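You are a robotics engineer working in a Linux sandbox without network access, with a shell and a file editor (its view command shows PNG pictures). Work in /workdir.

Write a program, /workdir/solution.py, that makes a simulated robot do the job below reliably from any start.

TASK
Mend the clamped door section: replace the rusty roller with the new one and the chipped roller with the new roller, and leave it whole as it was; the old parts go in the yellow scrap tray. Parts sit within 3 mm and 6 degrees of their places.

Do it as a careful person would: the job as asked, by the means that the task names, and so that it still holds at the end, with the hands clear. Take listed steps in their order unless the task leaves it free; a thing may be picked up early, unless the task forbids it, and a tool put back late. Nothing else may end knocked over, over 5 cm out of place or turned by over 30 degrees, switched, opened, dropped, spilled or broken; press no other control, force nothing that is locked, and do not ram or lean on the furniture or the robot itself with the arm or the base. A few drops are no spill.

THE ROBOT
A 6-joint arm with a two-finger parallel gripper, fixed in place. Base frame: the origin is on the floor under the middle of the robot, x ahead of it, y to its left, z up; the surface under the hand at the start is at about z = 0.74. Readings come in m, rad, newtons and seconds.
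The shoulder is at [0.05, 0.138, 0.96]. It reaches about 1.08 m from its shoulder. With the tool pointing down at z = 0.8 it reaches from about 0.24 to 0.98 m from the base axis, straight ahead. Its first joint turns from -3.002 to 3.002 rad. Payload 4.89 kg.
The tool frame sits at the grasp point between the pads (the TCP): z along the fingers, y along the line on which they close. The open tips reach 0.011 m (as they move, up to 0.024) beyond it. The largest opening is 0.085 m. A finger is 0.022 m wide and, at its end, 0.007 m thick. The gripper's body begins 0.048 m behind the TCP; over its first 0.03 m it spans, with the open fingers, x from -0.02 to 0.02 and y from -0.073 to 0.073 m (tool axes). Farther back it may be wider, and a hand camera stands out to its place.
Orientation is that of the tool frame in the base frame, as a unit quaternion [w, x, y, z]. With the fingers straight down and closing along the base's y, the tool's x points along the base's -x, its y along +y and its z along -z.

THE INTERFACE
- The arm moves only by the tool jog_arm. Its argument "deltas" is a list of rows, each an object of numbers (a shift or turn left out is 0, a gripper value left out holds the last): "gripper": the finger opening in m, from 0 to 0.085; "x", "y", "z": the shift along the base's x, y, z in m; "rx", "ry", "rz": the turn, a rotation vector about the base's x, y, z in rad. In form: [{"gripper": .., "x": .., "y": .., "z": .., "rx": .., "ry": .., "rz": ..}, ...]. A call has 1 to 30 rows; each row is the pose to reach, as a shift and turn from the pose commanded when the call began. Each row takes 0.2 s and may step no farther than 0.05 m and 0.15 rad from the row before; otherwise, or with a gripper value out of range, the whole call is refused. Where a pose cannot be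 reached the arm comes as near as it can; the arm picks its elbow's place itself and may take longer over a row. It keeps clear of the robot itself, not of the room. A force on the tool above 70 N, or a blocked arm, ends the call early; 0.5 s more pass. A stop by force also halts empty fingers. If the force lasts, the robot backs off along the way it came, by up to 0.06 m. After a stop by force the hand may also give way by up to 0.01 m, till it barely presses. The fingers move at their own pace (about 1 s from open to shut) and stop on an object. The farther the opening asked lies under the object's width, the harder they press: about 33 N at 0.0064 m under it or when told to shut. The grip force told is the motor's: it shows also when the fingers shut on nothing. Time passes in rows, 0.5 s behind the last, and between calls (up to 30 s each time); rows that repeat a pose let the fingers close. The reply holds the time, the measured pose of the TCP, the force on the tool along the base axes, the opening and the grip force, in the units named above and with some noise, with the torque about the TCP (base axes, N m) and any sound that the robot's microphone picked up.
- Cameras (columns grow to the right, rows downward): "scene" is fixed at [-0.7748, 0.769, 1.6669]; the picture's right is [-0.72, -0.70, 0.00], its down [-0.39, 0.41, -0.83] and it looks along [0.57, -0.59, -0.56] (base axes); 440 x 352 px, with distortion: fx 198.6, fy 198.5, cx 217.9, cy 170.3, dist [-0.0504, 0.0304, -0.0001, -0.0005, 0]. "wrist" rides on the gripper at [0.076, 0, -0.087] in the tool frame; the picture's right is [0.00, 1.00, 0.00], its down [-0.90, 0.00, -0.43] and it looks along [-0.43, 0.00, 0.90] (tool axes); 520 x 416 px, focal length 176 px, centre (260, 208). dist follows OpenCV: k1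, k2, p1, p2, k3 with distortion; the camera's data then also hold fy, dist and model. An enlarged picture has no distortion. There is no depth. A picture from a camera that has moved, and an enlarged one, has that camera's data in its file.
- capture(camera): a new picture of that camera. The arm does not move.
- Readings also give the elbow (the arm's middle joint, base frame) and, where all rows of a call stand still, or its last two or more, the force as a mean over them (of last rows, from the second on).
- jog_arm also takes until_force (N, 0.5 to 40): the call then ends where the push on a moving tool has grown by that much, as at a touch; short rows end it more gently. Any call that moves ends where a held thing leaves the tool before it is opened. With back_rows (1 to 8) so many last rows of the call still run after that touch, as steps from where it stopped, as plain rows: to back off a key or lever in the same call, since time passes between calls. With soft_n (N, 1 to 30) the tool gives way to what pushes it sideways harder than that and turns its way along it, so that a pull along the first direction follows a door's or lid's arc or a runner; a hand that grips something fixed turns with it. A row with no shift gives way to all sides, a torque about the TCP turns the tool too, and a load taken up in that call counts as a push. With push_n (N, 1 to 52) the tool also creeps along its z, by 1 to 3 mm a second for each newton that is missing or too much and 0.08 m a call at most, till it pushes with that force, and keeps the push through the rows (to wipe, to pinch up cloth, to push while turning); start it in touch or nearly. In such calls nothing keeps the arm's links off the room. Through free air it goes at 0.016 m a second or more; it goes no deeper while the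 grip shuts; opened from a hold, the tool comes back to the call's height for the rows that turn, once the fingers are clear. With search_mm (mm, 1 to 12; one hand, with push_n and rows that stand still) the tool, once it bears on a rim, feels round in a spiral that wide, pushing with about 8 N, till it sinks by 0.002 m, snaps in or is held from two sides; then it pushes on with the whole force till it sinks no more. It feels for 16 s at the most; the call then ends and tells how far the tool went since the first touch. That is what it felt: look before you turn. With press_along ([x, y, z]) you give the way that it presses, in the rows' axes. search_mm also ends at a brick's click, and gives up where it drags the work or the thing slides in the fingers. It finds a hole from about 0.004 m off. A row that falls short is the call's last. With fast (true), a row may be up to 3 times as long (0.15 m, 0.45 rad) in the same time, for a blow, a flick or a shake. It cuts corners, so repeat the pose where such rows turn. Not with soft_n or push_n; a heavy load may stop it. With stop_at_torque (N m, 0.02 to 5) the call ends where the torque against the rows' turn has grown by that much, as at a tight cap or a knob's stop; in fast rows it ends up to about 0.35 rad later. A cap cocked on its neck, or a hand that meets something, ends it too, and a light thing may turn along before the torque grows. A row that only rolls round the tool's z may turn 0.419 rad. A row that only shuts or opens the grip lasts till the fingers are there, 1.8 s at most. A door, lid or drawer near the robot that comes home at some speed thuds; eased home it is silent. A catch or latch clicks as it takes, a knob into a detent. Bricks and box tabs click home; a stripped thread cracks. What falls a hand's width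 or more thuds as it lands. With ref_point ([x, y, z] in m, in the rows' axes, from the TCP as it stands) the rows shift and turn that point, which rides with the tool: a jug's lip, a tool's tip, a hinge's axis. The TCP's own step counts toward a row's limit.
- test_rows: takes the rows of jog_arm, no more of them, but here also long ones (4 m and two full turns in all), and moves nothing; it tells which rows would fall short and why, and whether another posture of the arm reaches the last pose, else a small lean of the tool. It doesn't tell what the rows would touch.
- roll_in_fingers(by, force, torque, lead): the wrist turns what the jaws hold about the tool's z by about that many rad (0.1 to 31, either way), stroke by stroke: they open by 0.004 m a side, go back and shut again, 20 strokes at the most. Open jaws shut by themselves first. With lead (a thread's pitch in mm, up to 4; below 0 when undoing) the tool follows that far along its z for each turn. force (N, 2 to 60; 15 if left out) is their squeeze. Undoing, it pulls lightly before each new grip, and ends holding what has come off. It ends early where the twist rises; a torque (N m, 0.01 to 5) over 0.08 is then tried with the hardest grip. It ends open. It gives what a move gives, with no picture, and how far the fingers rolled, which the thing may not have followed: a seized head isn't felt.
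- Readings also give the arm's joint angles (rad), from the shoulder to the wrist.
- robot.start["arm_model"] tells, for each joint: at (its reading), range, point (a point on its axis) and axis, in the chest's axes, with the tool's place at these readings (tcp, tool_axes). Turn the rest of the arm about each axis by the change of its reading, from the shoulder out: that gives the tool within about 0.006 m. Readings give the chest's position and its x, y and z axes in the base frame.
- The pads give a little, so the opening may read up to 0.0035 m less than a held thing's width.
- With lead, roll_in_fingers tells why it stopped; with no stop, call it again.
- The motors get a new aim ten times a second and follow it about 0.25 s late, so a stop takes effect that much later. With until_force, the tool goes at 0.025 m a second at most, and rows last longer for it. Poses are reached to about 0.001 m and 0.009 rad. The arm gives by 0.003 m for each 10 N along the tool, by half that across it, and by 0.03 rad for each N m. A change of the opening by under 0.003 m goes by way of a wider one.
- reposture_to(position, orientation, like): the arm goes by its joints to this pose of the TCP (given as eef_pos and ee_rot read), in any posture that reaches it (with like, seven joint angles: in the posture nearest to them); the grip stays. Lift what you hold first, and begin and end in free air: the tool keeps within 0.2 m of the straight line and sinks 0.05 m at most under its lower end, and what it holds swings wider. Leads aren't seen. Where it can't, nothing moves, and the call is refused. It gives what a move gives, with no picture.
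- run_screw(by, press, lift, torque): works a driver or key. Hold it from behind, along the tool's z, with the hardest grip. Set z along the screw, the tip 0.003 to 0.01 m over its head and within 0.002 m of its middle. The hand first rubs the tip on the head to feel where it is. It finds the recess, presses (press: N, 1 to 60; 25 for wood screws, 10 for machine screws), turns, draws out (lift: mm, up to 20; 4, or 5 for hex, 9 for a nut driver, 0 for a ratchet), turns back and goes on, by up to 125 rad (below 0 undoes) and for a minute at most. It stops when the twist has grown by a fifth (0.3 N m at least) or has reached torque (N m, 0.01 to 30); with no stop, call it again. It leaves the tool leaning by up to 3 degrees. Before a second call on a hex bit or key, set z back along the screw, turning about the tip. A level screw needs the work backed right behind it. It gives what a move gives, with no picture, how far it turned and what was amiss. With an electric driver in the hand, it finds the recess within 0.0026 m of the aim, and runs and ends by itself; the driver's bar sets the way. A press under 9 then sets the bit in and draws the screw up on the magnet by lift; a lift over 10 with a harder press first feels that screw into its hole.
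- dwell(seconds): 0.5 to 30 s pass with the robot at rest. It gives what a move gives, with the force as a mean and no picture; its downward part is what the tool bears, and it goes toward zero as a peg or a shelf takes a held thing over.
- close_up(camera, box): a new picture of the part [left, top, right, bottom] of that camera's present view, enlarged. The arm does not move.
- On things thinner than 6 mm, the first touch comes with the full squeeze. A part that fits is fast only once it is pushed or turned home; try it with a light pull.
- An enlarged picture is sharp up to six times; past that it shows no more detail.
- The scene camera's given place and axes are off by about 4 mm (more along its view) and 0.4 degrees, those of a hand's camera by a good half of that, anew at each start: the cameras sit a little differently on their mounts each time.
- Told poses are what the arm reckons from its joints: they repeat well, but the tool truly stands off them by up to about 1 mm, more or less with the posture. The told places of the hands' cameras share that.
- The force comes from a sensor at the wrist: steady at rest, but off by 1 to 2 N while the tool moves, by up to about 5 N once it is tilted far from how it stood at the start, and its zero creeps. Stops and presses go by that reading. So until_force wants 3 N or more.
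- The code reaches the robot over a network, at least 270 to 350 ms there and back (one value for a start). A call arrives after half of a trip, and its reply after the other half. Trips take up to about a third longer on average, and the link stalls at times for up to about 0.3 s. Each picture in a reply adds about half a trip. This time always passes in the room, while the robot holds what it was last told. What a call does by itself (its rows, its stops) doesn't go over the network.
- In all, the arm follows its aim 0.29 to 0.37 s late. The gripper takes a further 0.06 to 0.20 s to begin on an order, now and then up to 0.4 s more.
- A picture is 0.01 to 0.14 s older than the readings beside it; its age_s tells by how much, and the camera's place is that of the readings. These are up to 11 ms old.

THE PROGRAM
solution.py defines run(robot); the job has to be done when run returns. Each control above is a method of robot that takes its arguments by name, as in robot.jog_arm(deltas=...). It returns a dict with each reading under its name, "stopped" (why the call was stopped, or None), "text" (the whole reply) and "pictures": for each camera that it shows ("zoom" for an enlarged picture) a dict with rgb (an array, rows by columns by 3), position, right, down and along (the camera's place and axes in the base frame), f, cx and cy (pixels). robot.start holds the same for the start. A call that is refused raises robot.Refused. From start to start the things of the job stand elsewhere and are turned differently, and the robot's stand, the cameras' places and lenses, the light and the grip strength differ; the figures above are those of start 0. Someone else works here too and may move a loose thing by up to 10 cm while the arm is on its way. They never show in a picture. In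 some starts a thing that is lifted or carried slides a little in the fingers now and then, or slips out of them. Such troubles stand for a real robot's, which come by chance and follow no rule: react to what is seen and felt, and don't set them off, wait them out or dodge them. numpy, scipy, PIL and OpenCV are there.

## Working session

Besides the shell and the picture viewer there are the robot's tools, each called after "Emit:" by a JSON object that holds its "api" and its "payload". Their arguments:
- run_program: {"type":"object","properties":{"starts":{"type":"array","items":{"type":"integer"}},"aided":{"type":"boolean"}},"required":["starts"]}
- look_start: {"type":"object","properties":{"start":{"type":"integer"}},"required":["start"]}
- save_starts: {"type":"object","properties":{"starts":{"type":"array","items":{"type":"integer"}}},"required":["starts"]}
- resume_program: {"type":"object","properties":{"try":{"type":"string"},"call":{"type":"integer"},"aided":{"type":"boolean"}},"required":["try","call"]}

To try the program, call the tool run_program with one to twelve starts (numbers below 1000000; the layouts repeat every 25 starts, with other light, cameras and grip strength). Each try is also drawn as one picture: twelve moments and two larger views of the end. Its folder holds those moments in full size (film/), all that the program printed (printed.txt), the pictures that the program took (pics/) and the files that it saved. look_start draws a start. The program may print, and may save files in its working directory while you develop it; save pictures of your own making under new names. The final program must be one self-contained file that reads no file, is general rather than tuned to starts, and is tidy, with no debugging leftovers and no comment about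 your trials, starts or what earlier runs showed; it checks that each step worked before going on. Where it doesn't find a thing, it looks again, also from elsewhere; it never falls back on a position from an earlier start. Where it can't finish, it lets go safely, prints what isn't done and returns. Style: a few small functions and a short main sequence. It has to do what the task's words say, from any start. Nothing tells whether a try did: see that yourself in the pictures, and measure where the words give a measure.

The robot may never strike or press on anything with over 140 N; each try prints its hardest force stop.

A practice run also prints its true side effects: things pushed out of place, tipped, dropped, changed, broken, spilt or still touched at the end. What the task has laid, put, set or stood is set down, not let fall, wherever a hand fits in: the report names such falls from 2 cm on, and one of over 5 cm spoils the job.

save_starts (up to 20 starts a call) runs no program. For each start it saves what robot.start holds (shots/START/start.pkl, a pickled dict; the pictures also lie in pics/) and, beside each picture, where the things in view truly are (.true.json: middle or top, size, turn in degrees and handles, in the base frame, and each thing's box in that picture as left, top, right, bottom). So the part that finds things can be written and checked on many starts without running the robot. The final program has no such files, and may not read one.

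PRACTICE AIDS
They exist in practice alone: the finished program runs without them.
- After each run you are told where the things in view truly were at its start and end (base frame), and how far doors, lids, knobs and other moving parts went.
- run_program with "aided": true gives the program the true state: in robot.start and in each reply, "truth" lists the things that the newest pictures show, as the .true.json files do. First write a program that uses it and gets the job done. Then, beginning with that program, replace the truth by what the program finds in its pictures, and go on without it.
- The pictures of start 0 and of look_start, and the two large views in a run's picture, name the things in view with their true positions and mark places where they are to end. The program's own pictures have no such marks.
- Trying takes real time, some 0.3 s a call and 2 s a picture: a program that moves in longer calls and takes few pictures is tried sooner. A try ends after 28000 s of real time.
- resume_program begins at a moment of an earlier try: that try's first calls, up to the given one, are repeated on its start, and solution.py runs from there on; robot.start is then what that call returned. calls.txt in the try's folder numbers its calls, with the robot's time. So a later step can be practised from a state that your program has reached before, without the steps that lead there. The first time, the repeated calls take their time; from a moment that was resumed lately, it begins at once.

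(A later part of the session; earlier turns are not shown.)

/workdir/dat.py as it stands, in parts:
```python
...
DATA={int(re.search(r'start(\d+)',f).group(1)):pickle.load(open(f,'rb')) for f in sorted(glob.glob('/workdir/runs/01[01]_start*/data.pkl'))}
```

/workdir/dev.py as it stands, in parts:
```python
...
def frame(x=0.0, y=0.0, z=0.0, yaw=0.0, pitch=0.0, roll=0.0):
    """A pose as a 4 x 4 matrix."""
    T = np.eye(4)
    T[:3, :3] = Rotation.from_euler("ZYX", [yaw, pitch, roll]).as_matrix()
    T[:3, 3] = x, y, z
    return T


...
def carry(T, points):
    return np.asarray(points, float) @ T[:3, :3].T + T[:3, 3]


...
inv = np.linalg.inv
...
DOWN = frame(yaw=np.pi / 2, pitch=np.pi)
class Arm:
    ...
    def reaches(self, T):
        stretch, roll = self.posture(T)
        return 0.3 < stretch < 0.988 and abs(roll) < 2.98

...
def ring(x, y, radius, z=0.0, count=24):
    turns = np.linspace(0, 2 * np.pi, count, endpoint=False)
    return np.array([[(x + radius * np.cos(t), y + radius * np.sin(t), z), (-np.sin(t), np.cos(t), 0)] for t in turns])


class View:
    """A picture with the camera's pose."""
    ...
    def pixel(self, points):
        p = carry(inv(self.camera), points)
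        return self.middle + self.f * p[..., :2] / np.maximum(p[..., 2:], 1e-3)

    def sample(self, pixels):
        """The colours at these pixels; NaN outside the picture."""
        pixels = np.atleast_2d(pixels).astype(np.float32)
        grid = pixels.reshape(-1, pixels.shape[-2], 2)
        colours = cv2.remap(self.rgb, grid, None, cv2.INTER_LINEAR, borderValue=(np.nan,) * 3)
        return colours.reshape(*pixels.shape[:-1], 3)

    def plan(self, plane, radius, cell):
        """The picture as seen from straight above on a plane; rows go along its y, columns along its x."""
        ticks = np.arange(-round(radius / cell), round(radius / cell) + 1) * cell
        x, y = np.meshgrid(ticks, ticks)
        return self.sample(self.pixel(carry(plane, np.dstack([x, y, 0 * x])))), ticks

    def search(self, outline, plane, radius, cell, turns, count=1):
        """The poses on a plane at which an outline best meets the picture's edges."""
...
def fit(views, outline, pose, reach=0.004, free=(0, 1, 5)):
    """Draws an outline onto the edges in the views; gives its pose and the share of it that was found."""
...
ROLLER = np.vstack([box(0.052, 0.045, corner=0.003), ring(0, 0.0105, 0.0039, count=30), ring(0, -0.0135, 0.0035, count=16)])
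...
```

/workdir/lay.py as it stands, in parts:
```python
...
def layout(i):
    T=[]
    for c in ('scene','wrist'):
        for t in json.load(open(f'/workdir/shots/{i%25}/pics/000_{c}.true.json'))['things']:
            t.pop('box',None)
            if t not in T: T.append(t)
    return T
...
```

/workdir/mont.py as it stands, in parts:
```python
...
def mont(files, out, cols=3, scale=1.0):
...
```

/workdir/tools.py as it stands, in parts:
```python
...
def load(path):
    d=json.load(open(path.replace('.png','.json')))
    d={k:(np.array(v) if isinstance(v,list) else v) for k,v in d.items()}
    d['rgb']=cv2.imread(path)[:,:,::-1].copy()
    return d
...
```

```bash
cd /workdir; cat vis.py; cat dat.py; cat t1.py; cat ex.py; cat mont.py
```

```text
def line(a, b, z=0.0, gap=0.003):
    """Points along an edge, each as place and tangent."""
    a, b = np.array([*a, z]), np.array([*b, z])
    length = np.linalg.norm(b - a)
    count = max(2, round(length / gap))
    return np.array([[a + (b - a) * (k + 0.5) / count, (b - a) / length] for k in range(count)])


def box(width, depth, z=0.0, gap=0.003, corner=0.002):
    x, y, c = width / 2, depth / 2, corner
    return np.vstack([line((c - x, s * y), (x - c, s * y), z, gap) for s in (-1, 1)]
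                     + [line((s * x, c - y), (s * x, y - c), z, gap) for s in (-1, 1)])


def ring(x, y, radius, z=0.0, count=24):
    turns = np.linspace(0, 2 * np.pi, count, endpoint=False)
    return np.array([[(x + radius * np.cos(t), y + radius * np.sin(t), z), (-np.sin(t), np.cos(t), 0)] for t in turns])


class View:
    """A picture with the camera's pose."""

    def __init__(self, picture, correction):
        self.rgb = picture["rgb"].astype(np.float32)
        self.f, self.middle = picture["f"], np.array([picture["cx"], picture["cy"]]) - 0.5
        self.camera = camera_pose(picture) @ correction

    def pixel(self, points):
        p = carry(inv(self.camera), points)
        return self.middle + self.f * p[..., :2] / np.maximum(p[..., 2:], 1e-3)

    def sample(self, pixels):
        """The colours at these pixels; NaN outside the picture."""
        pixels = np.atleast_2d(pixels).astype(np.float32)
        grid = pixels.reshape(-1, pixels.shape[-2], 2)
        colours = cv2.remap(self.rgb, grid, None, cv2.INTER_LINEAR, borderValue=(np.nan,) * 3)
        return colours.reshape(*pixels.shape[:-1], 3)

    def plan(self, plane, radius, cell):
        """The picture as seen from straight above on a plane; rows go along its y, columns along its x."""
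        ticks = np.arange(-round(radius / cell), round(radius / cell) + 1) * cell
        x, y = np.meshgrid(ticks, ticks)
        return self.sample(self.pixel(carry(plane, np.dstack([x, y, 0 * x])))), ticks

    def search(self, outline, plane, radius, cell, turns, count=1):
        """The poses on a plane at which an outline best meets the picture's edges."""
        image, ticks = self.plan(plane, radius, cell)
        image = np.log(image + 20)
        gx, gy = (np.nan_to_num(cv2.Sobel(image, -1, *d) / 8) for d in ((1, 0), (0, 1)))
        field = ((gx + 1j * gy) ** 2).sum(2) / ((gx ** 2 + gy ** 2).sum(2) + 0.001)
        field = cv2.GaussianBlur(np.dstack([field.real, field.imag]), (0, 0), 0.7)
        half = int(np.linalg.norm(outline[:, 0], axis=1).max() / cell) + 1
        field = np.pad(field, ((half, half), (half, half), (0, 0))).astype(np.float32)
        scores = []
        for turn in turns:
            place, tangent = (carry(frame(yaw=turn), outline[:, k]) for k in (0, 1))
            across = -(tangent[:, 0] + 1j * tangent[:, 1]) ** 2 / len(outline)
            template = np.zeros((2 * half + 1, 2 * half + 1, 2), np.float32)
            column, row = (np.round(place[:, :2] / cell).astype(int) + half).T
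            np.add.at(template, (row, column), np.c_[across.real, across.imag])
            scores.append(cv2.matchTemplate(field, template, cv2.TM_CCORR))
        best, which = np.max(scores, 0), np.argmax(scores, 0)
        rows, columns = np.nonzero(best == ndimage.maximum_filter(best, max(3, half // 2)))
        order = np.argsort(-best[rows, columns])[:count]
        return [plane @ frame(ticks[c], ticks[r], 0, turns[which[r, c]]) for r, c in zip(rows[order], columns[order])]

    def edges(self, outline, pose, reach):
        """For each point of an outline: the nearest clear edge across it, the way across, and how clear it is."""
        at = self.pixel(carry(pose, outline[:, 0]))
        along = self.pixel(carry(pose, outline[:, 0] + 1e-4 * outline[:, 1])) - at
        along /= np.linalg.norm(along, axis=1, keepdims=True)
        across = along[:, ::-1] * (1, -1)
        reach = max(1.5, reach * self.f / np.linalg.norm(pose[:3, 3] - self.camera[:3, 3]))
        steps = np.arange(-int(2 * reach) - 6, int(2 * reach) + 7) / 2
        lines = at[:, None] + steps[:, None] * across[:, None]
        profile = np.log(np.mean([self.sample(lines + k * along[:, None]) for k in (-1, 0, 1)], 0) + 20)
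        slope = np.nan_to_num(np.linalg.norm(ndimage.gaussian_filter1d(profile, 1.6, 1, 1), axis=2)) * 2
        peak = (slope >= np.roll(slope, 1, 1)) & (slope > np.roll(slope, -1, 1)) & (abs(steps) <= reach)
        merit = peak * slope / (slope + 0.03) * np.exp(-(steps / reach) ** 2)
        k = np.clip(merit.argmax(1), 1, len(steps) - 2)
        a, b, c = (slope[np.arange(len(k)), k + d] for d in (-1, 0, 1))
        offset = steps[k] + np.clip((a - c) / (a - 2 * b + c - 1e-9), -1, 1) / 4
        return at + offset[:, None] * across, across, (merit.max(1) > 0) * b ** 2 / (b ** 2 + 0.015 ** 2)


def fit(views, outline, pose, reach=0.004, free=(0, 1, 5)):
    """Draws an outline onto the edges in the views; gives its pose and the share of it that was found."""
    def moved(x):
        step = np.zeros(6)
        step[list(free)] = x
        return pose @ nudge(step)

    def misses(x):
        points = carry(moved(x), outline[:, 0])
        return np.concatenate([((view.pixel(points) - at) * across).sum(1) for view, (at, across, _) in zip(views, found)])

    for reach in np.geomspace(reach, 0.0008, 4):
        found = [view.edges(outline, pose, reach) for view in views]
        clear = np.concatenate([f[2] for f in found])
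        x = least_squares(lambda x: np.r_[misses(x) * clear, 20 * x], np.zeros(len(free)), loss="cauchy",
                          f_scale=reach * 600, x_scale=1e-3).x
        share = np.mean(clear * (abs(misses(x)) < 1.5))
        pose = moved(x)
    return pose, share


def calibrate(pictures, guess):
    """Finds how the camera sits on its mount from views of the rivet block, and the block's pose."""
    views = [View(picture, np.eye(4)) for picture in pictures]
    seen = []
    for view in views:
        pose = view.search(BLOCK, guess, 0.07, 0.001, np.radians([-4, 0, 4]))[0]
        pose, share = fit([view], BLOCK, pose, 0.003, (0, 1, 2, 5))
        seen.append(view.pixel(carry(pose, BLOCK_HOLES)))

    def misses(x):
        holes = carry(guess @ frame(x[6], x[7], 0, x[8]), BLOCK_HOLES)
        pixels = [View(picture, nudge(x)).pixel(holes) for picture in pictures]
        return np.r_[np.ravel(pixels) - np.ravel(seen), x[:3] / 0.005, x[3:6] / 0.008]

    result = least_squares(misses, np.zeros(9), x_scale=1e-3)
    x = result.x
    return nudge(x), guess @ frame(x[6], x[7], 0, x[8]), result.fun, x

BLOCK_HOLES = np.array([[0.022, 0, 0], [-0.022, 0, 0]])
BLOCK = np.vstack([box(0.09, 0.044, gap=0.005, corner=0.004), ring(0.022, 0, 0.004), ring(-0.022, 0, 0.004)])
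ROLLER = np.vstack([box(0.052, 0.045, corner=0.003), ring(0, 0.0105, 0.0039, count=30), ring(0, -0.0135, 0.0035, count=16)])
TRAY = box(0.13, 0.17, gap=0.005, corner=0.008)
STRIP = np.vstack([box(0.38, 0.024, gap=0.004, corner=0.004)] + [line((s * 0.19, -0.008), (s * 0.19, 0.008), gap=0.001) for s in (-1, 1)])
DOOR = np.vstack([line((-0.23, -0.021), (0.23, -0.021), gap=0.006)] + [part for s in (-1, 1) for part in (
    line((s * 0.23, -0.021), (s * 0.23, 0.024), gap=0.002), line((s * 0.204, 0.024), (s * 0.23, 0.024)),
    line((s * 0.204, 0.024), (s * 0.204, 0.038), gap=0.002), line((s * 0.12, 0.038), (s * 0.204, 0.038)),
    line((s * 0.067, 0.027), (s * 0.067, 0.07), 0.005), line((s * 0.093, 0.027), (s * 0.093, 0.07), 0.005))])
import pickle,glob,re
DATA={int(re.search(r'start(\d+)',f).group(1)):pickle.load(open(f,'rb')) for f in sorted(glob.glob('/workdir/runs/01[01]_start*/data.pkl'))}
from dev import *
from dat import *
import time
np.set_printoptions(precision=1,suppress=True,linewidth=200)
CAL=pickle.load(open('cal.pkl','rb'))
def err(P,T,sym=2*np.pi):
    E=inv(T)@P; y=np.arctan2(E[1,0],E[0,0]); return np.r_[E[:2,3]*1000,np.degrees((y+sym/2)%sym-sym/2)]
ALL=np.radians(np.arange(0,360,6))
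for s,d in DATA.items():
    t0=time.time(); C=CAL[s]; out=f'{s} '
    v=View(d['sweep'],np.eye(4)); az=np.arctan2(v.camera[1,3],v.camera[0,3])
    whole=np.vstack([DOOR,STRIP+[[0,0,0.014],[0,0,0]]])
    P=v.search(whole,frame(yaw=az-np.pi/2)@frame(0,0.7,0.792),0.65,0.005,np.radians(np.arange(-90,90,2)))[0]
    out+=f"door {err(P,d['D'])} "
    P,sh=fit([View(p,C) for p in d['ends']],DOOR,d['D']@frame(0.002,0.002,0.792)); out+=f"{err(P,d['D'])} {sh:.2f} "
    P,sh=fit([View(p,C) for p in d['ends']],STRIP,d['D']@frame(0.002,0.002,0.806)); out+=f"{err(P,d['D'])} {sh:.2f} |"
    for t,p in d['rollers']:
        T=frame(*t['centre'][:2],0.759,np.radians(t['yaw'])); v=View(p,C)
        P=v.search(ROLLER,T@frame(0.004,0.01,0,0.05),0.06,0.001,ALL)[0]; P,sh=fit([v],ROLLER,P,0.002); out+=f' {err(P,T)} {sh:.2f}'
    out+='\n     tiles:'
    for p,(a,b) in zip(d['tiles'],((0.33, -0.18), (0.33, 0.12), (0, 0.12), (-0.33, 0.12), (-0.33, -0.18), (0, -0.18))):
        v=View(p,C)
        for P in v.search(ROLLER,d['D']@frame(a,b,0.759),0.21,0.0015,ALL,3):
            P,sh=fit([v],ROLLER,P,0.003)
            e=min((err(P,frame(*t['centre'][:2],0.759,np.radians(t['yaw']))) for t,_ in d['rollers']),key=lambda e:np.hypot(*e[:2]))
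            if np.hypot(*e[:2])<20: out+=f' {e} {sh:.2f}'
            elif sh>0.45: out+=f' FALSE {sh:.2f}'
    print(out,round(time.time()-t0))
def run(robot):
    import pickle
    a = Arm(robot)
    print(a.root, a.offset, a.span, a.wrist, a.hand)
    out = {}
    p = a.pose[:3, 3]; az = np.arctan2(p[1], p[0])
    a.move(frame(yaw=az - np.pi / 2) @ frame(0, 0.5, 1.15, roll=0.3) @ DOWN, gripper=0.085)
    r = robot.capture(camera='wrist'); out['sweep'] = r['pictures']['wrist']
    T = robot.start['truth'] + r['truth']
    st = [t for t in T if t['name'] == 'cover strip'][0]
    D = frame(*st['centre'][:2], 0, np.radians(st['yaw']))
    out['tiles'] = []
    for u, v in ((0.33, -0.18), (0.33, 0.12), (0, 0.12), (-0.33, 0.12), (-0.33, -0.18), (0, -0.18)):
        P = D @ frame(u, v, 0.75)
        a.hover(P, 0.28); out['tiles'].append(a.zoom(P[:3, 3], 0.17))
        print(u, v, a.reply['joint angles'], a.posture(a.pose), a.reply['stopped'])
    r = robot.capture(camera='wrist'); out['truth'] = T + r['truth']
    out['block'] = []
    for yaw, du, h in ((0, 0, 0.1), (1.5, 0, 0.1), (-1.5, 0, 0.06)):
        P = D @ frame(-0.325 + du, -0.06, 0.77, yaw)
        a.hover(P, h); out['block'].append(a.zoom(P[:3, 3], 0.05))
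        print(a.reply['joint angles'], a.posture(a.pose), a.reply['stopped'])
    a.move(frame(z=0.08) @ a.pose)
    out['rollers'] = []
    seen = []
    for t in out['truth']:
        if t['name'] == 'new roller' and t['centre'] not in seen:
            seen.append(t['centre'])
            P = frame(*t['centre'][:2], 0.759, np.radians(st['yaw']))
            a.hover(P, 0.16); out['rollers'].append((t, a.zoom(P[:3, 3], 0.06)))
    out['ends'] = []
    for u in (-0.18, 0.18):
        P = D @ frame(u, 0, 0.806)
        a.hover(P, 0.09); out['ends'].append(a.zoom(P[:3, 3], 0.06))
    out['mount'] = a.mount; out['D'] = D
    pickle.dump(out, open('data.pkl', 'wb'))
import sys, cv2, numpy as np
def mont(files, out, cols=3, scale=1.0):
    ims=[cv2.imread(f) if isinstance(f,str) else f for f in files]
    ims=[cv2.resize(i,None,fx=scale,fy=scale,interpolation=cv2.INTER_CUBIC if scale>1 else cv2.INTER_AREA) for i in ims]
    h=max(i.shape[0] for i in ims); w=max(i.shape[1] for i in ims)
    rows=(len(ims)+cols-1)//cols
    M=np.zeros((rows*h,cols*w,3),np.uint8)
    for k,i in enumerate(ims):
        M[k//cols*h:k//cols*h+i.shape[0],k%cols*w:k%cols*w+i.shape[1]]=i
    cv2.imwrite(out,M)
if __name__=='__main__':
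    mont(sys.argv[4:],sys.argv[1],int(sys.argv[2]),float(sys.argv[3]))
```

```bash
cd /workdir; cat lay.py; cat tools.py; ls runs; ls v | head -80; ls start0/pics; python3 lay.py
```

```text
import json,pickle,numpy as np
def layout(i):
    T=[]
    for c in ('scene','wrist'):
        for t in json.load(open(f'/workdir/shots/{i%25}/pics/000_{c}.true.json'))['things']:
            t.pop('box',None)
            if t not in T: T.append(t)
    return T
def frame(i):
    s=[t for t in layout(i) if t['name']=='cover strip'][0]
    return np.array(s['centre'][:2]),np.radians(s['yaw'])
import json, cv2, numpy as np
def load(path):
    d=json.load(open(path.replace('.png','.json')))
    d={k:(np.array(v) if isinstance(v,list) else v) for k,v in d.items()}
    d['rgb']=cv2.imread(path)[:,:,::-1].copy()
    return d
def proj(pic, P):
    d = np.asarray(P, float) - pic['position']
    zz = d @ pic['along']
    return np.stack([pic['cx'] + pic['f'] * (d @ pic['right']) / zz, pic['cy'] + pic['f'] * (d @ pic['down']) / zz], -1)
def ortho(pic,o,a,b,ra,rb,res,grid=None):
    A=np.arange(ra[0],ra[1],res); B=np.arange(rb[1],rb[0],-res)
    P=np.array(o)+A[None,:,None]*np.array(a)+B[:,None,None]*np.array(b)
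    m=proj(pic,P).astype(np.float32)
    im=cv2.remap(pic['rgb'][:,:,::-1].copy(),m[...,0],m[...,1],cv2.INTER_CUBIC)
    if grid:
        for g in np.arange(np.ceil(ra[0]/grid),ra[1]/grid):
            x=int(round((g*grid-ra[0])/res)); cv2.line(im,(x,0),(x,8),(0,0,255),1); cv2.putText(im,'%d'%round(g*grid*1000),(x-12,20),0,0.35,(0,0,255),1)
            for h in np.arange(np.ceil(rb[0]/grid),rb[1]/grid):
                y=int(round((rb[1]-h*grid)/res)); cv2.circle(im,(x,y),1,(0,255,0),-1)
        for g in np.arange(np.ceil(rb[0]/grid),rb[1]/grid):
            y=int(round((rb[1]-g*grid)/res)); cv2.line(im,(0,y),(8,y),(0,0,255),1); cv2.putText(im,'%d'%round(g*grid*1000),(10,y+4),0,0.35,(0,0,255),1)
    return im
def ray(pic,px):
    d=pic['along']+pic['right']*(px[0]-pic['cx'])/pic['f']+pic['down']*(px[1]-pic['cy'])/pic['f']
    return d/np.linalg.norm(d)
def tri(obs):
    A=np.zeros((3,3));b=np.zeros(3)
    for pic,px in obs:
        d=ray(pic,px);M=np.eye(3)-np.outer(d,d);A+=M;b+=M@pic['position']
    return np.linalg.solve(A,b)
U0=np.array([1,-1,0])/2**.5; V0=np.array([1,1,0])/2**.5; Z=np.array([0,0,1.]); C0=np.array([0.6753,0.5056,0])
002_start1
004_start0
005_start0
006_start0
007_start0
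008_start0
009_start0
010_start109
011_start100
011_start101
011_start102
011_start103
011_start104
011_start105
011_start106
011_start107
011_start108
011_start110
011_start111
011_start112
m.png
m2.png
000_scene.json
000_scene.png
000_wrist.json
000_wrist.png
```

View /workdir/start0/pics/000_scene.png

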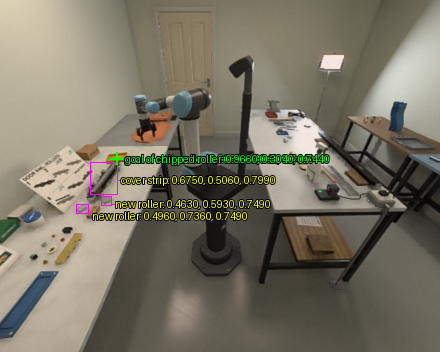

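```bash
cd /workdir; cat > t2.py <<'EOF'
from dev import *
from dat import *
from mont import mont
CAL=pickle.load(open('cal.pkl','rb'))
ims=[]
TILES=((0.33, -0.18), (0.33, 0.12), (0, 0.12), (-0.33, 0.12), (-0.33, -0.18), (0, -0.18))
for s,d in DATA.items():
    C=CAL[s]; best=None
    for p,(a,b) in zip(d['tiles'],TILES):
        v=View(p,C); im,t=v.plan(d['D']@frame(0,0,0.74),0.55,0.002)
        x,y=np.meshgrid(t,t); w=-np.maximum(abs(x-a),abs(y-b)); w[np.isnan(im[...,0])]=-9
        if best is None: best=w; M=np.nan_to_num(im)
        else:
            m=w>best; M[m]=im[m]; best=np.maximum(best,w)
    M=np.nan_to_num(M)[::-1][90:-90,:,::-1].astype(np.uint8).copy(); cv2.putText(M,str(s),(5,20),0,0.7,(0,0,255),2); ims.append(M)
mont(ims[:9],'v/m.png',3)
mont([p['rgb'][...,::-1] for p in DATA[100]['tiles']],'v/m2.png',3)
EOF
python3 t2.py
```

```text
(no output)
```

View /workdir/v/m.png

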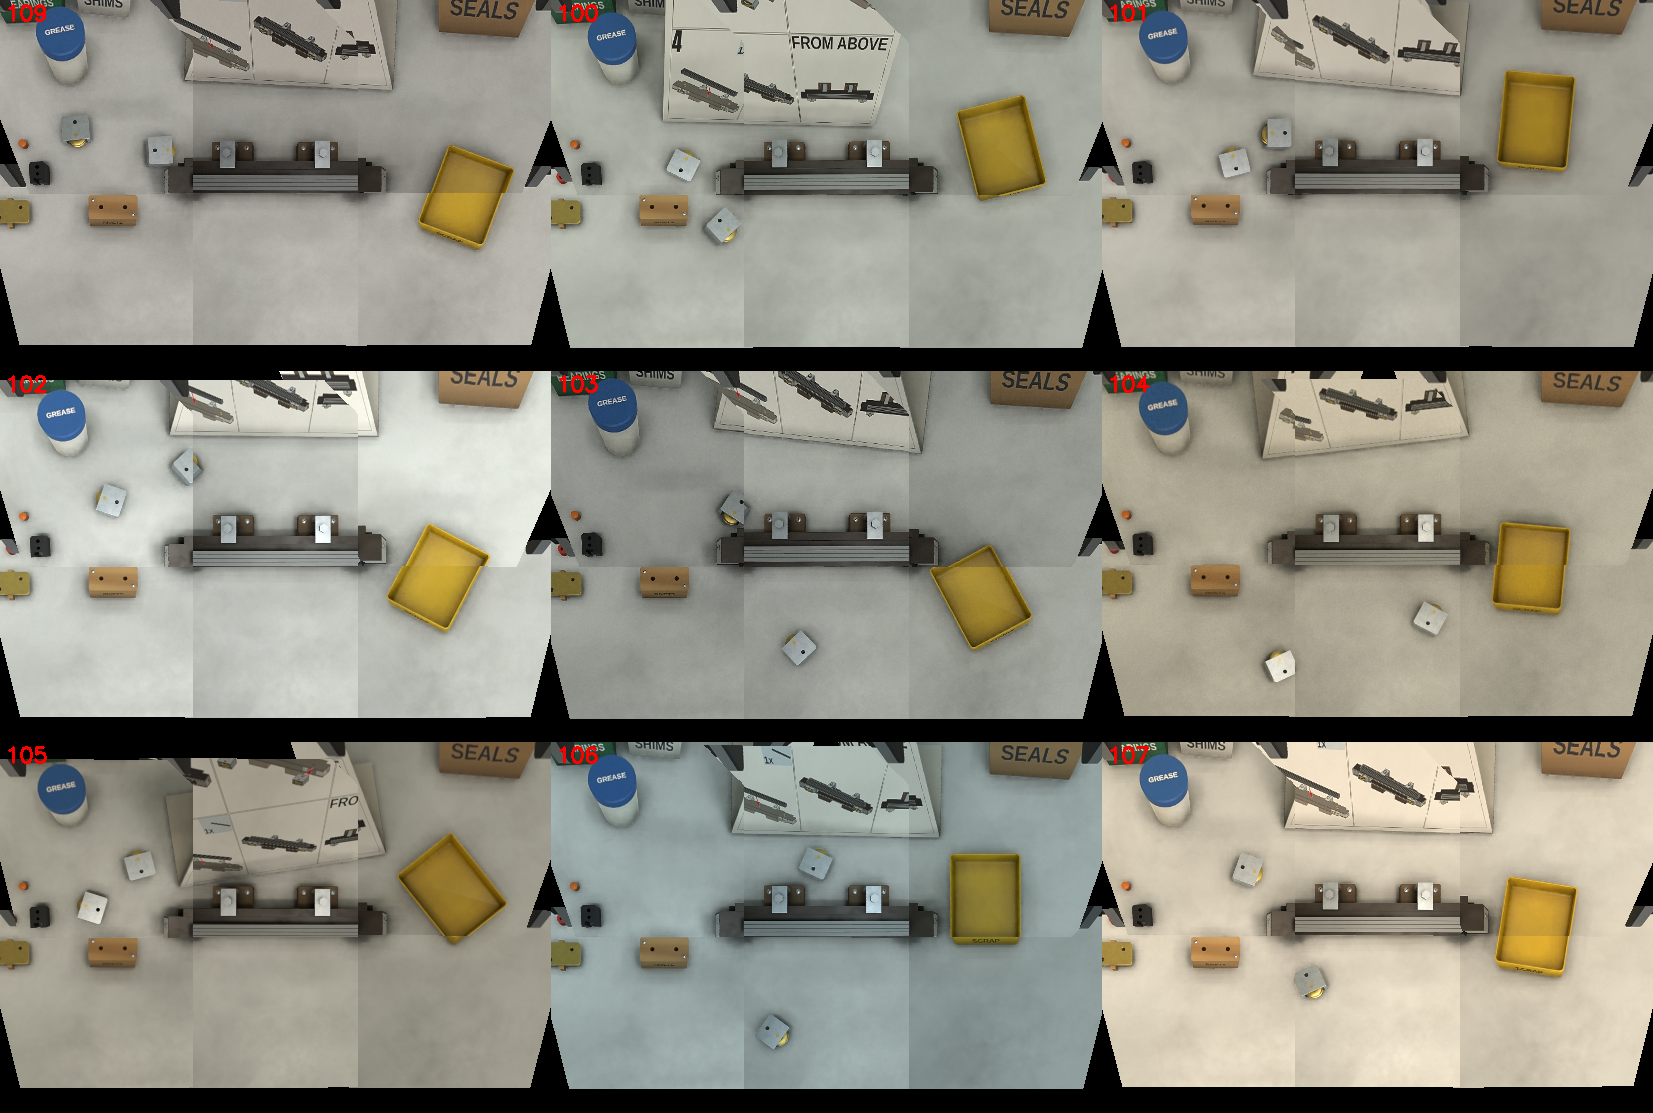

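View /workdir/v/m2.png

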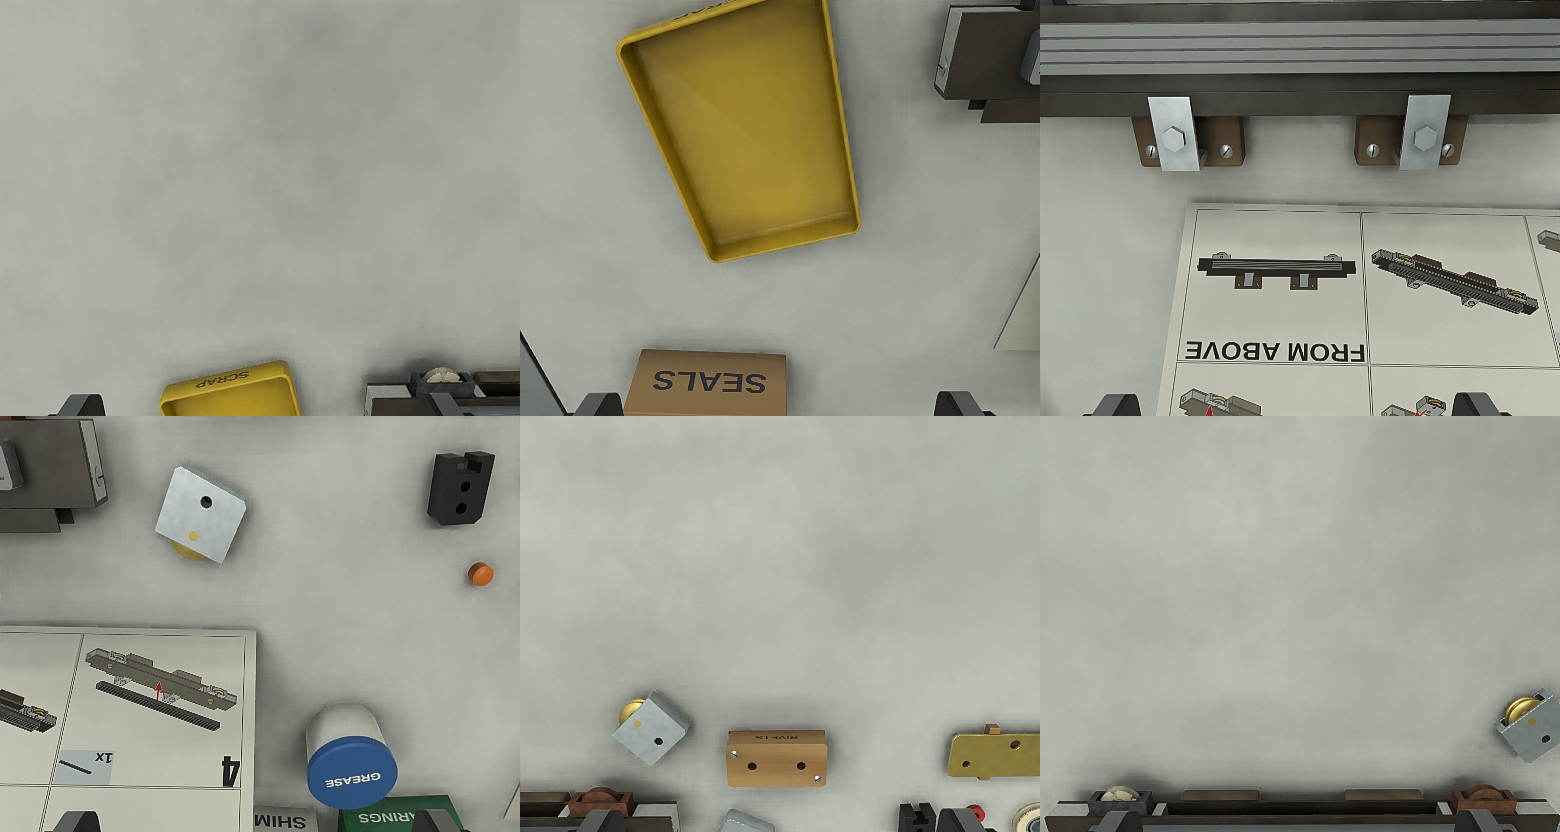

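```bash
cd /workdir; cat > t3.py <<'EOF'
from dev import *
import lay,pickle
for i in range(25):
    c,y=lay.frame(i); D=frame(*c,0,y); out=f'{i:2d} D({c[0]:.2f},{c[1]:.2f},{np.degrees(y):.0f}) '
    s=pickle.load(open(f'shots/{i}/start.pkl','rb'))
    root=np.array(s['arm_model']['point'][0])+s['chest position']
    r=carry(inv(D),root); out+=f'root({r[0]:.2f},{r[1]:.2f},{r[2]:.2f}) '
    for t in lay.layout(i):
        p=carry(inv(D),t.get('centre',t.get('top')))
        if t['name'] in('new roller',) or 'tray' in t['name'] or 'leaf' in t['name']: out+=f" {t['name'][:6]}({p[0]:.3f},{p[1]:.3f},{(t.get('yaw',0)-np.degrees(y)+180)%360-180:.0f})"
    print(out)
print(lay.layout(3))
EOF
python3 t3.py
```

```text
 0 D(0.68,0.51,-45) root(-0.08,-0.79,0.96)  new ro(-0.211,-0.088,43) new ro(-0.289,0.036,153) yellow(0.349,0.063,14)
 1 D(0.64,0.54,-45) root(-0.03,-0.79,0.96)  new ro(-0.288,0.039,-166) new ro(-0.204,0.095,-90) yellow(0.317,0.112,-5)
 2 D(0.71,0.40,-45) root(-0.18,-0.74,0.96)  new ro(-0.178,0.174,132) new ro(-0.328,0.107,-109) yellow(0.325,-0.051,-28)
 3 D(0.60,0.58,-45) root(0.02,-0.79,0.96)  new ro(-0.187,0.091,-34) new ro(-0.054,-0.185,-136) yellow(0.309,-0.086,28)
 4 D(0.60,0.51,-45) root(-0.03,-0.74,0.96)  new ro(-0.197,-0.223,-155) new ro(0.100,-0.131,151) yellow(0.308,-0.028,-5)
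 5 D(0.60,0.43,-45) root(-0.08,-0.69,0.96)  new ro(-0.363,0.038,-107) new ro(-0.274,0.118,-165) yellow(0.351,0.065,39) leafle(0.000,0.201,9)
 6 D(0.60,0.51,-45) root(-0.03,-0.74,0.96)  new ro(-0.104,-0.210,54) new ro(-0.021,0.122,155) yellow(0.319,0.049,0)
 7 D(0.75,0.43,-45) root(-0.18,-0.79,0.96)  new ro(-0.264,0.110,71) new ro(-0.132,-0.113,24) yellow(0.317,-0.009,-9)
 8 D(0.68,0.51,-45) root(-0.08,-0.79,0.96)  new ro(-0.165,0.151,131) new ro(-0.120,-0.158,-121) yellow(0.337,0.120,11)
 9 D(0.60,0.58,-45) root(0.02,-0.79,0.96)  new ro(-0.396,0.106,5) new ro(-0.235,0.064,92) yellow(0.376,-0.031,-20)
10 D(0.60,0.58,-45) root(0.02,-0.79,0.96)  new ro(-0.332,0.124,-30) new ro(-0.146,0.078,168) yellow(0.355,-0.010,5) yellow(0.355,-0.010,5)
11 D(0.58,-0.32,-90) root(-0.32,-0.52,0.96)  new ro(-0.203,0.131,105) new ro(-0.271,0.238,167) yellow(0.353,-0.070,-25)
12 D(0.64,0.54,-45) root(-0.03,-0.79,0.96)  new ro(-0.176,0.100,33) new ro(-0.102,-0.127,37) yellow(0.306,0.008,4)
13 D(0.60,0.43,-45) root(-0.08,-0.69,0.96)  new ro(-0.371,0.134,-30) new ro(-0.182,-0.138,13) yellow(0.325,0.065,2)
14 D(0.64,0.40,-45) root(-0.13,-0.69,0.96)  new ro(-0.156,0.098,-154) new ro(-0.272,0.147,-82) yellow(0.313,-0.105,-3) yellow(0.313,-0.105,-3)
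15 D(0.71,0.47,-45) root(-0.13,-0.79,0.96)  new ro(-0.394,0.069,154) new ro(-0.205,0.095,-119) yellow(0.344,-0.091,12)
16 D(0.57,0.40,-45) root(-0.08,-0.64,0.96)  new ro(-0.382,0.033,-65) new ro(-0.252,0.156,-46) yellow(0.369,0.083,20)
17 D(0.53,0.51,-45) root(0.02,-0.69,0.96)  new ro(-0.256,0.102,132) new ro(-0.399,0.076,-153) yellow(0.347,0.035,0)
18 D(0.64,0.54,-45) root(-0.03,-0.79,0.96)  new ro(-0.303,0.029,-43) new ro(-0.181,0.096,7) yellow(0.386,0.042,23)
19 D(0.64,0.40,-45) root(-0.13,-0.69,0.96)  new ro(-0.398,0.022,103) new ro(-0.235,0.057,-8) yellow(0.284,0.129,-7)
20 D(0.64,0.54,-45) root(-0.03,-0.79,0.96)  new ro(-0.344,0.075,-162) new ro(-0.180,0.081,-78) yellow(0.292,0.110,1)
21 D(0.64,0.40,-45) root(-0.13,-0.69,0.96)  new ro(-0.333,0.097,-78) new ro(-0.025,-0.202,179) yellow(0.359,-0.013,-18)
22 D(0.71,0.47,-45) root(-0.13,-0.79,0.96)  new ro(-0.373,0.071,29) new ro(-0.194,0.131,-116) yellow(0.347,0.111,-32)
23 D(0.68,0.51,-45) root(-0.08,-0.79,0.96)  new ro(-0.202,0.120,-106) new ro(-0.285,0.086,85) yellow(0.347,0.046,37)
24 D(0.75,0.51,-45) root(-0.13,-0.84,0.96)  new ro(0.010,-0.147,172) new ro(-0.310,0.021,-153) yellow(0.327,-0.004,7)
[{'name': 'new roller', 'centre': [0.537, 0.772, 0.749], 'size': [0.052, 0.045, 0.019], 'yaw': -79.0, 'tilt': 0, 'foot_top_z': [0.74, 0.759]}, {'name': 'new roller', 'centre': [0.436, 0.483, 0.749], 'size': [0.052, 0.045, 0.019], 'yaw': 179.0, 'tilt': 0, 'foot_top_z': [0.74, 0.759]}, {'name': 'cover strip', 'centre': [0.605, 0.576, 0.799], 'size': [0.38, 0.024, 0.014], 'yaw': -45.0, 'tilt': 0, 'foot_top_z': [0.792, 0.806]}, {'name': 'rusty roller', 'centre': [0.48, 0.686, 0.777], 'size': [0.052, 0.045, 0.019], 'yaw': -45.0, 'tilt': 0, 'foot_top_z': [0.768, 0.787]}, {'name': 'yellow scrap tray', 'top': [0.763, 0.297, 0.744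], 'size': [0.12, 0.16], 'yaw': -17.0}]
```

```bash
cd /workdir; cat > t4.py <<'EOF'
from dev import *
from dat import *
import time,warnings
warnings.simplefilter('ignore')
np.set_printoptions(precision=2,suppress=True,linewidth=200)
CAL=pickle.load(open('cal.pkl','rb'))
def err(P,T,sym=2*np.pi):
    E=inv(T)@P; y=np.arctan2(E[1,0],E[0,0]); return np.r_[E[:2,3]*1000,np.degrees((y+sym/2)%sym-sym/2)]
ALL=np.radians(np.arange(0,360,6))
def tint(v,P,x,y,r,z=0): return np.nanmedian(v.sample(v.pixel(carry(P,ring(x,y,r,z)[:,0]))),0)+5
TILES=((0.33, -0.18), (0.33, 0.12), (0, 0.12), (-0.33, 0.12), (-0.33, -0.18), (0, -0.18))
T_,F_=[],[]
for s,d in DATA.items():
    C=CAL[s]
    views=[(View(p,C),d['D']@frame(a,b,0.759),0.21) for p,(a,b) in zip(d['tiles'],TILES)]+[(View(p,C),frame(*t['centre'][:2],0.759),0.06) for t,p in d['rollers']]
    for v,pl,rad in views:
        for P in v.search(ROLLER,pl,rad,0.0015,ALL,4):
            P,sh=fit([v],ROLLER,P,0.003)
            e=min((err(P,frame(*t['centre'][:2],0.759,np.radians(t['yaw']))) for t,_ in d['rollers']),key=lambda e:np.hypot(*e[:2]))
            body,hole,axle=tint(v,P,0,0,0.02),tint(v,P,0,0.0105,0.0028),tint(v,P,0,-0.0135,0.0015)
            row=np.r_[s,rad,sh,hole.sum()/body.sum(),axle[0]/axle[2]/(body[0]/body[2]),body[0]/body[2],body.mean(),e]
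            if np.hypot(*e[:2])<6 and abs(e[2])<6: T_.append(row)
            elif sh>0.45: F_.append(row)
T_=np.array(T_);F_=np.array(F_)
print(len(T_)); print(np.nanpercentile(T_,[0,5,50,95,100],axis=0))
print(T_[np.argsort(T_[:,4])[:6]]); print(T_[np.argsort(-T_[:,3])[:6]]);print(T_[np.argsort(T_[:,2])[:6]])
print(len(F_)); print(F_[(F_[:,3]<0.8)|(F_[:,4]>1.15)])
EOF
time python3 t4.py
```

```text
59
[[100.     0.06   0.55   0.14   1.8    0.85 112.38  -2.2   -3.3   -0.71]
 [100.     0.06   0.74   0.22   1.92   0.86 126.44  -1.94  -1.76  -0.55]
 [106.     0.21   0.99   0.36   2.12   0.98 158.48  -0.25  -0.3    0.03]
 [112.     0.21   1.     0.45   2.19   1.1  201.42   2.2    1.62   0.54]
 [112.     0.21   1.     0.47   2.22   1.12 228.97   3.39   2.43   1.12]]
[[104.     0.21   1.     0.25   1.8    1.09 228.97  -1.68  -0.93  -0.15]
 [112.     0.21   0.92   0.43   1.88   0.89 164.74  -0.14  -0.64   0.26]
 [108.     0.21   0.95   0.45   1.9    0.94 165.7    1.99  -0.89  -0.54]
 [108.     0.21   0.87   0.46   1.93   0.93 136.24   2.25  -1.49   0.8 ]
 [105.     0.21   0.99   0.41   1.95   1.06 169.9   -0.03  -0.9   -0.24]
 [108.     0.21   0.92   0.47   1.96   0.92 138.91  -2.14  -0.96   0.14]]
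[[108.     0.21   0.92   0.47   1.96   0.92 138.91  -2.14  -0.96   0.14]
 [108.     0.21   0.87   0.46   1.93   0.93 136.24   2.25  -1.49   0.8 ]
 [105.     0.06   0.88   0.45   2.19   1.06 141.48  -0.52  -1.01  -0.12]
 [105.     0.06   0.9    0.45   2.2    1.06 145.12  -1.18  -0.02  -0.58]
 [108.     0.21   0.95   0.45   1.9    0.94 165.7    1.99  -0.89  -0.54]
 [111.     0.06   1.     0.44   2.19   0.98 154.93   0.75  -1.4    0.08]]
[[101.     0.21   0.55   0.32    nan   1.02 121.46  -2.13   0.82   0.18]
 [110.     0.21   0.65   0.24   2.02   1.07 157.02  -1.92  -2.22   1.12]
 [105.     0.21   0.7    0.29   2.01   1.07 201.06  -1.03  -0.63  -0.53]
 [103.     0.21   0.74   0.21   2.19   0.95 115.26   2.27  -0.56  -0.17]
 [112.     0.21   0.84   0.4    2.03   0.89 146.17   0.57  -0.35  -0.45]
 [112.     0.06   0.87   0.37   2.1    0.87 182.77  -0.39  -0.25  -0.07]]
292
[[ 109.      0.21    0.55 ...  -75.92 -434.89  179.35]
 [ 109.      0.21    0.74 ...  -24.26 -329.23   -3.49]
 [ 109.      0.21    0.7  ...  -23.94 -314.22  177.43]
 ...
 [ 112.      0.21    0.54 ...    9.63    8.32   75.25]
 [ 112.      0.06    0.5  ...  -10.28   10.38  -90.21]
 [ 112.      0.06    0.51 ...   -0.47   20.72 -179.35]]
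real	1m23.253s
user	1m17.292s
sys	0m1.611s
```

```bash
cd /workdir; sed -i 's/^print(len(F_)).*/print(len(F_)); print(F_[(F_[:,3]<0.7)\&(F_[:,4]>1.3)])/' t4.py; python3 t4.py | tail -n 12
```

```text
 [105.     0.06   0.88   0.45   2.19   1.06 141.48  -0.52  -1.01  -0.12]
 [105.     0.06   0.9    0.45   2.2    1.06 145.12  -1.18  -0.02  -0.58]
 [108.     0.21   0.95   0.45   1.9    0.94 165.7    1.99  -0.89  -0.54]
 [111.     0.06   1.     0.44   2.19   0.98 154.93   0.75  -1.4    0.08]]
[[101.     0.21   0.55   0.32    nan   1.02 121.46  -2.13   0.82   0.18]
 [110.     0.21   0.65   0.24   2.02   1.07 157.02  -1.92  -2.22   1.12]
 [105.     0.21   0.7    0.29   2.01   1.07 201.06  -1.03  -0.63  -0.53]
 [103.     0.21   0.74   0.21   2.19   0.95 115.26   2.27  -0.56  -0.17]
 [112.     0.21   0.84   0.4    2.03   0.89 146.17   0.57  -0.35  -0.45]
 [112.     0.06   0.87   0.37   2.1    0.87 182.77  -0.39  -0.25  -0.07]]
292
[[ 106.      0.21    0.58    0.68    4.59    1.     89.94 -284.07  -10.3   -59.13]]
```

```bash
cd /workdir; cat > t5.py <<'EOF'
from dev import *
import lay,pickle,itertools
from scipy.spatial import cKDTree
class R: pass
def cloud(x,y,z,gap=0.004):
    return np.array(list(itertools.product(*(np.linspace(a,b,int(abs(b-a)/gap)+2) for a,b in (x,y,z)))))
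def tip(w): return np.interp(w,[0,0.03,0.052,0.064,0.085],[0.0244,0.024,0.0213,0.019,0.0115])
def hand(w):
    return np.vstack([cloud((-.011,.011),(s*w/2,s*(w/2+.012)),(-.024,tip(w))) for s in(-1,1)]+[cloud((-.015,.015),(-w/2-.033,w/2+.033),(-.09,-.024),.008),cloud((-.054,.04),(-.04,.04),(-.2,-.08),.02),cloud((.04,.098),(-.015,.015),(-.115,-.08),.015)])
door=[((-.23,.23),(-.021,.024),(.765,.792)),((-.204,.204),(.024,.038),(.765,.792)),((-.19,.19),(-.012,.012),(.79,.806))]
for s in(-1,1): door+=[((s*.067,s*.093),(.027,.072),(.76,.805)),((s*.04,s*.12),(-.025,.085),(.74,.765))]
door+=[((-.37,-.28),(-.082,-.038),(.74,.77))]
DC=np.vstack([cloud(*b,0.002) for b in door])
for i in range(25):
    c,y=lay.frame(i); D=frame(*c,0,y); rb=R(); rb.start=pickle.load(open(f'shots/{i}/start.pkl','rb')); arm=Arm(rb)
    rs=[frame(*t['centre'][:2],0.759,np.radians(t['yaw'])) for t in lay.layout(i) if t['name']=='new roller']
    out=f'{i:2d} '
    for k,r in enumerate(rs):
        tree=cKDTree(np.vstack([carry(D,DC)]+[carry(o,cloud((-.026,.026),(-.03,.0225),(-.019,0))) for o in rs if o is not r]))
        res=[]
        for q,off,lean in itertools.product(range(4),(-.02,-.01,0,.01,.02),np.arange(-.6,.61,.15)):
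            if q%2 and off: continue
            w=.066 if q%2==0 else .069
            T=r@frame(0,off if q%2==0 else -.005,-.014+.011*abs(np.sin(lean)),q*np.pi/2)@frame(roll=lean)@frame(z=tip(w))@DOWN
            if arm.reaches(T) and arm.reaches(frame(z=0.08)@T):
                cl=tree.query(carry(T,hand(w)),distance_upper_bound=0.015)[0].min()
                res.append((min(cl,.015)-.005*abs(lean)-.1*abs(off)-.003*(q%2),min(cl,.015),q,off,lean))
        res.sort(reverse=True)
        out+=' | '+(' cl %.0f q%d off %.2f lean %.2f'%(res[0][1]*1000,*res[0][2:]) if res else 'NONE')+f' n={len(res)}'
    print(out)
EOF
time python3 t5.py
```

```text
 0  |  cl 15 q2 off 0.00 lean -0.15 n=108 |  cl 15 q3 off 0.00 lean 0.00 n=74
 1  |  cl 14 q2 off 0.00 lean 0.00 n=45 |  cl 15 q1 off 0.00 lean 0.00 n=51
 2  |  cl 15 q0 off 0.00 lean -0.15 n=50 |  cl 15 q2 off 0.00 lean 0.00 n=78
 3  |  cl 13 q0 off 0.02 lean 0.15 n=54 |  cl 15 q2 off 0.00 lean 0.00 n=108
 4  |  cl 15 q2 off 0.00 lean 0.00 n=108 |  cl 15 q2 off 0.00 lean 0.00 n=63
 5  |  cl 15 q2 off 0.00 lean 0.00 n=106 |  cl 15 q2 off 0.00 lean 0.00 n=80
 6  |  cl 15 q2 off 0.00 lean 0.00 n=108 |  cl 15 q2 off 0.00 lean 0.00 n=70
 7  |  cl 15 q2 off 0.00 lean 0.00 n=56 |  cl 15 q2 off 0.00 lean 0.00 n=108
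 8  |  cl 15 q0 off 0.00 lean -0.30 n=32 |  cl 15 q2 off 0.00 lean 0.00 n=108
 9  |  cl 15 q2 off 0.00 lean -0.45 n=22 |  cl 13 q3 off 0.00 lean 0.00 n=61
10  |  cl 15 q2 off 0.00 lean -0.60 n=14 |  cl 0 q2 off 0.00 lean 0.00 n=60
11  |  cl 15 q2 off 0.00 lean 0.00 n=108 |  cl 15 q2 off 0.00 lean 0.00 n=57
12  |  cl 15 q2 off 0.00 lean 0.00 n=56 |  cl 15 q2 off 0.00 lean 0.00 n=108
13  |  cl 15 q2 off 0.00 lean 0.00 n=68 |  cl 15 q2 off 0.00 lean 0.00 n=108
14  |  cl 15 q2 off 0.00 lean 0.00 n=94 |  cl 15 q2 off 0.00 lean 0.00 n=96
15  |  cl 15 q2 off 0.00 lean 0.00 n=56 |  cl 15 q2 off -0.02 lean 0.00 n=62
16  |  cl 15 q2 off 0.00 lean 0.00 n=106 |  cl 15 q2 off 0.00 lean 0.00 n=96
17  |  cl 15 q2 off 0.00 lean 0.00 n=92 |  cl 15 q2 off 0.00 lean 0.00 n=44
18  |  cl 15 q2 off 0.00 lean 0.00 n=76 |  cl 15 q0 off 0.00 lean 0.00 n=39
19  |  cl 15 q2 off 0.00 lean 0.00 n=98 |  cl 15 q0 off 0.01 lean -0.30 n=59
20  |  cl 15 q2 off 0.00 lean 0.15 n=21 |  cl 15 q3 off 0.00 lean 0.00 n=98
21  |  cl 15 q2 off 0.00 lean 0.00 n=97 |  cl 15 q2 off 0.00 lean 0.00 n=104
22  |  cl 15 q2 off 0.00 lean 0.00 n=58 |  cl 15 q0 off 0.00 lean -0.15 n=44
23  |  cl 12 q0 off 0.00 lean -0.15 n=44 |  cl 15 q2 off 0.00 lean 0.00 n=58
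24  |  cl 15 q2 off 0.00 lean 0.00 n=108 |  cl 15 q2 off 0.00 lean 0.00 n=64
real	0m16.250s
user	0m18.854s
sys	0m0.144s
```

```bash
cd /workdir; cat > t6.py <<'EOF'
from dev import *
from dat import *
from mont import mont
import tools
CAL=pickle.load(open('cal.pkl','rb'))
d=DATA[110]; t,p=[x for x in d['rollers'] if abs(carry(inv(d['D']),x[0]['centre'])[0]+0.146)<0.01][0]
v=View(p,CAL[110])
ims=[p['rgb'][::-1,::-1,::-1].copy()]
for z in (0.759,0.744,0.792):
    im,tk=v.plan(d['D']@frame(-0.14,0.07,z),0.06,0.0003); im=np.nan_to_num(im)[::-1,:,::-1].astype(np.uint8).copy()
    for g in range(-6,7):
        for h in range(-6,7): cv2.circle(im,(int(200+g*33.33),int(200-h*33.33)),1,(0,255,0) if g or h else (0,0,255),-1)
    ims.append(im)
ims.append(d['tiles'][2]['rgb'][::-1,::-1,::-1].copy()); ims.append(d['tiles'][3]['rgb'][::-1,::-1,::-1].copy())
mont(ims,'v/m.png',3)
EOF
python3 t6.py
```

```text
(no output)
```

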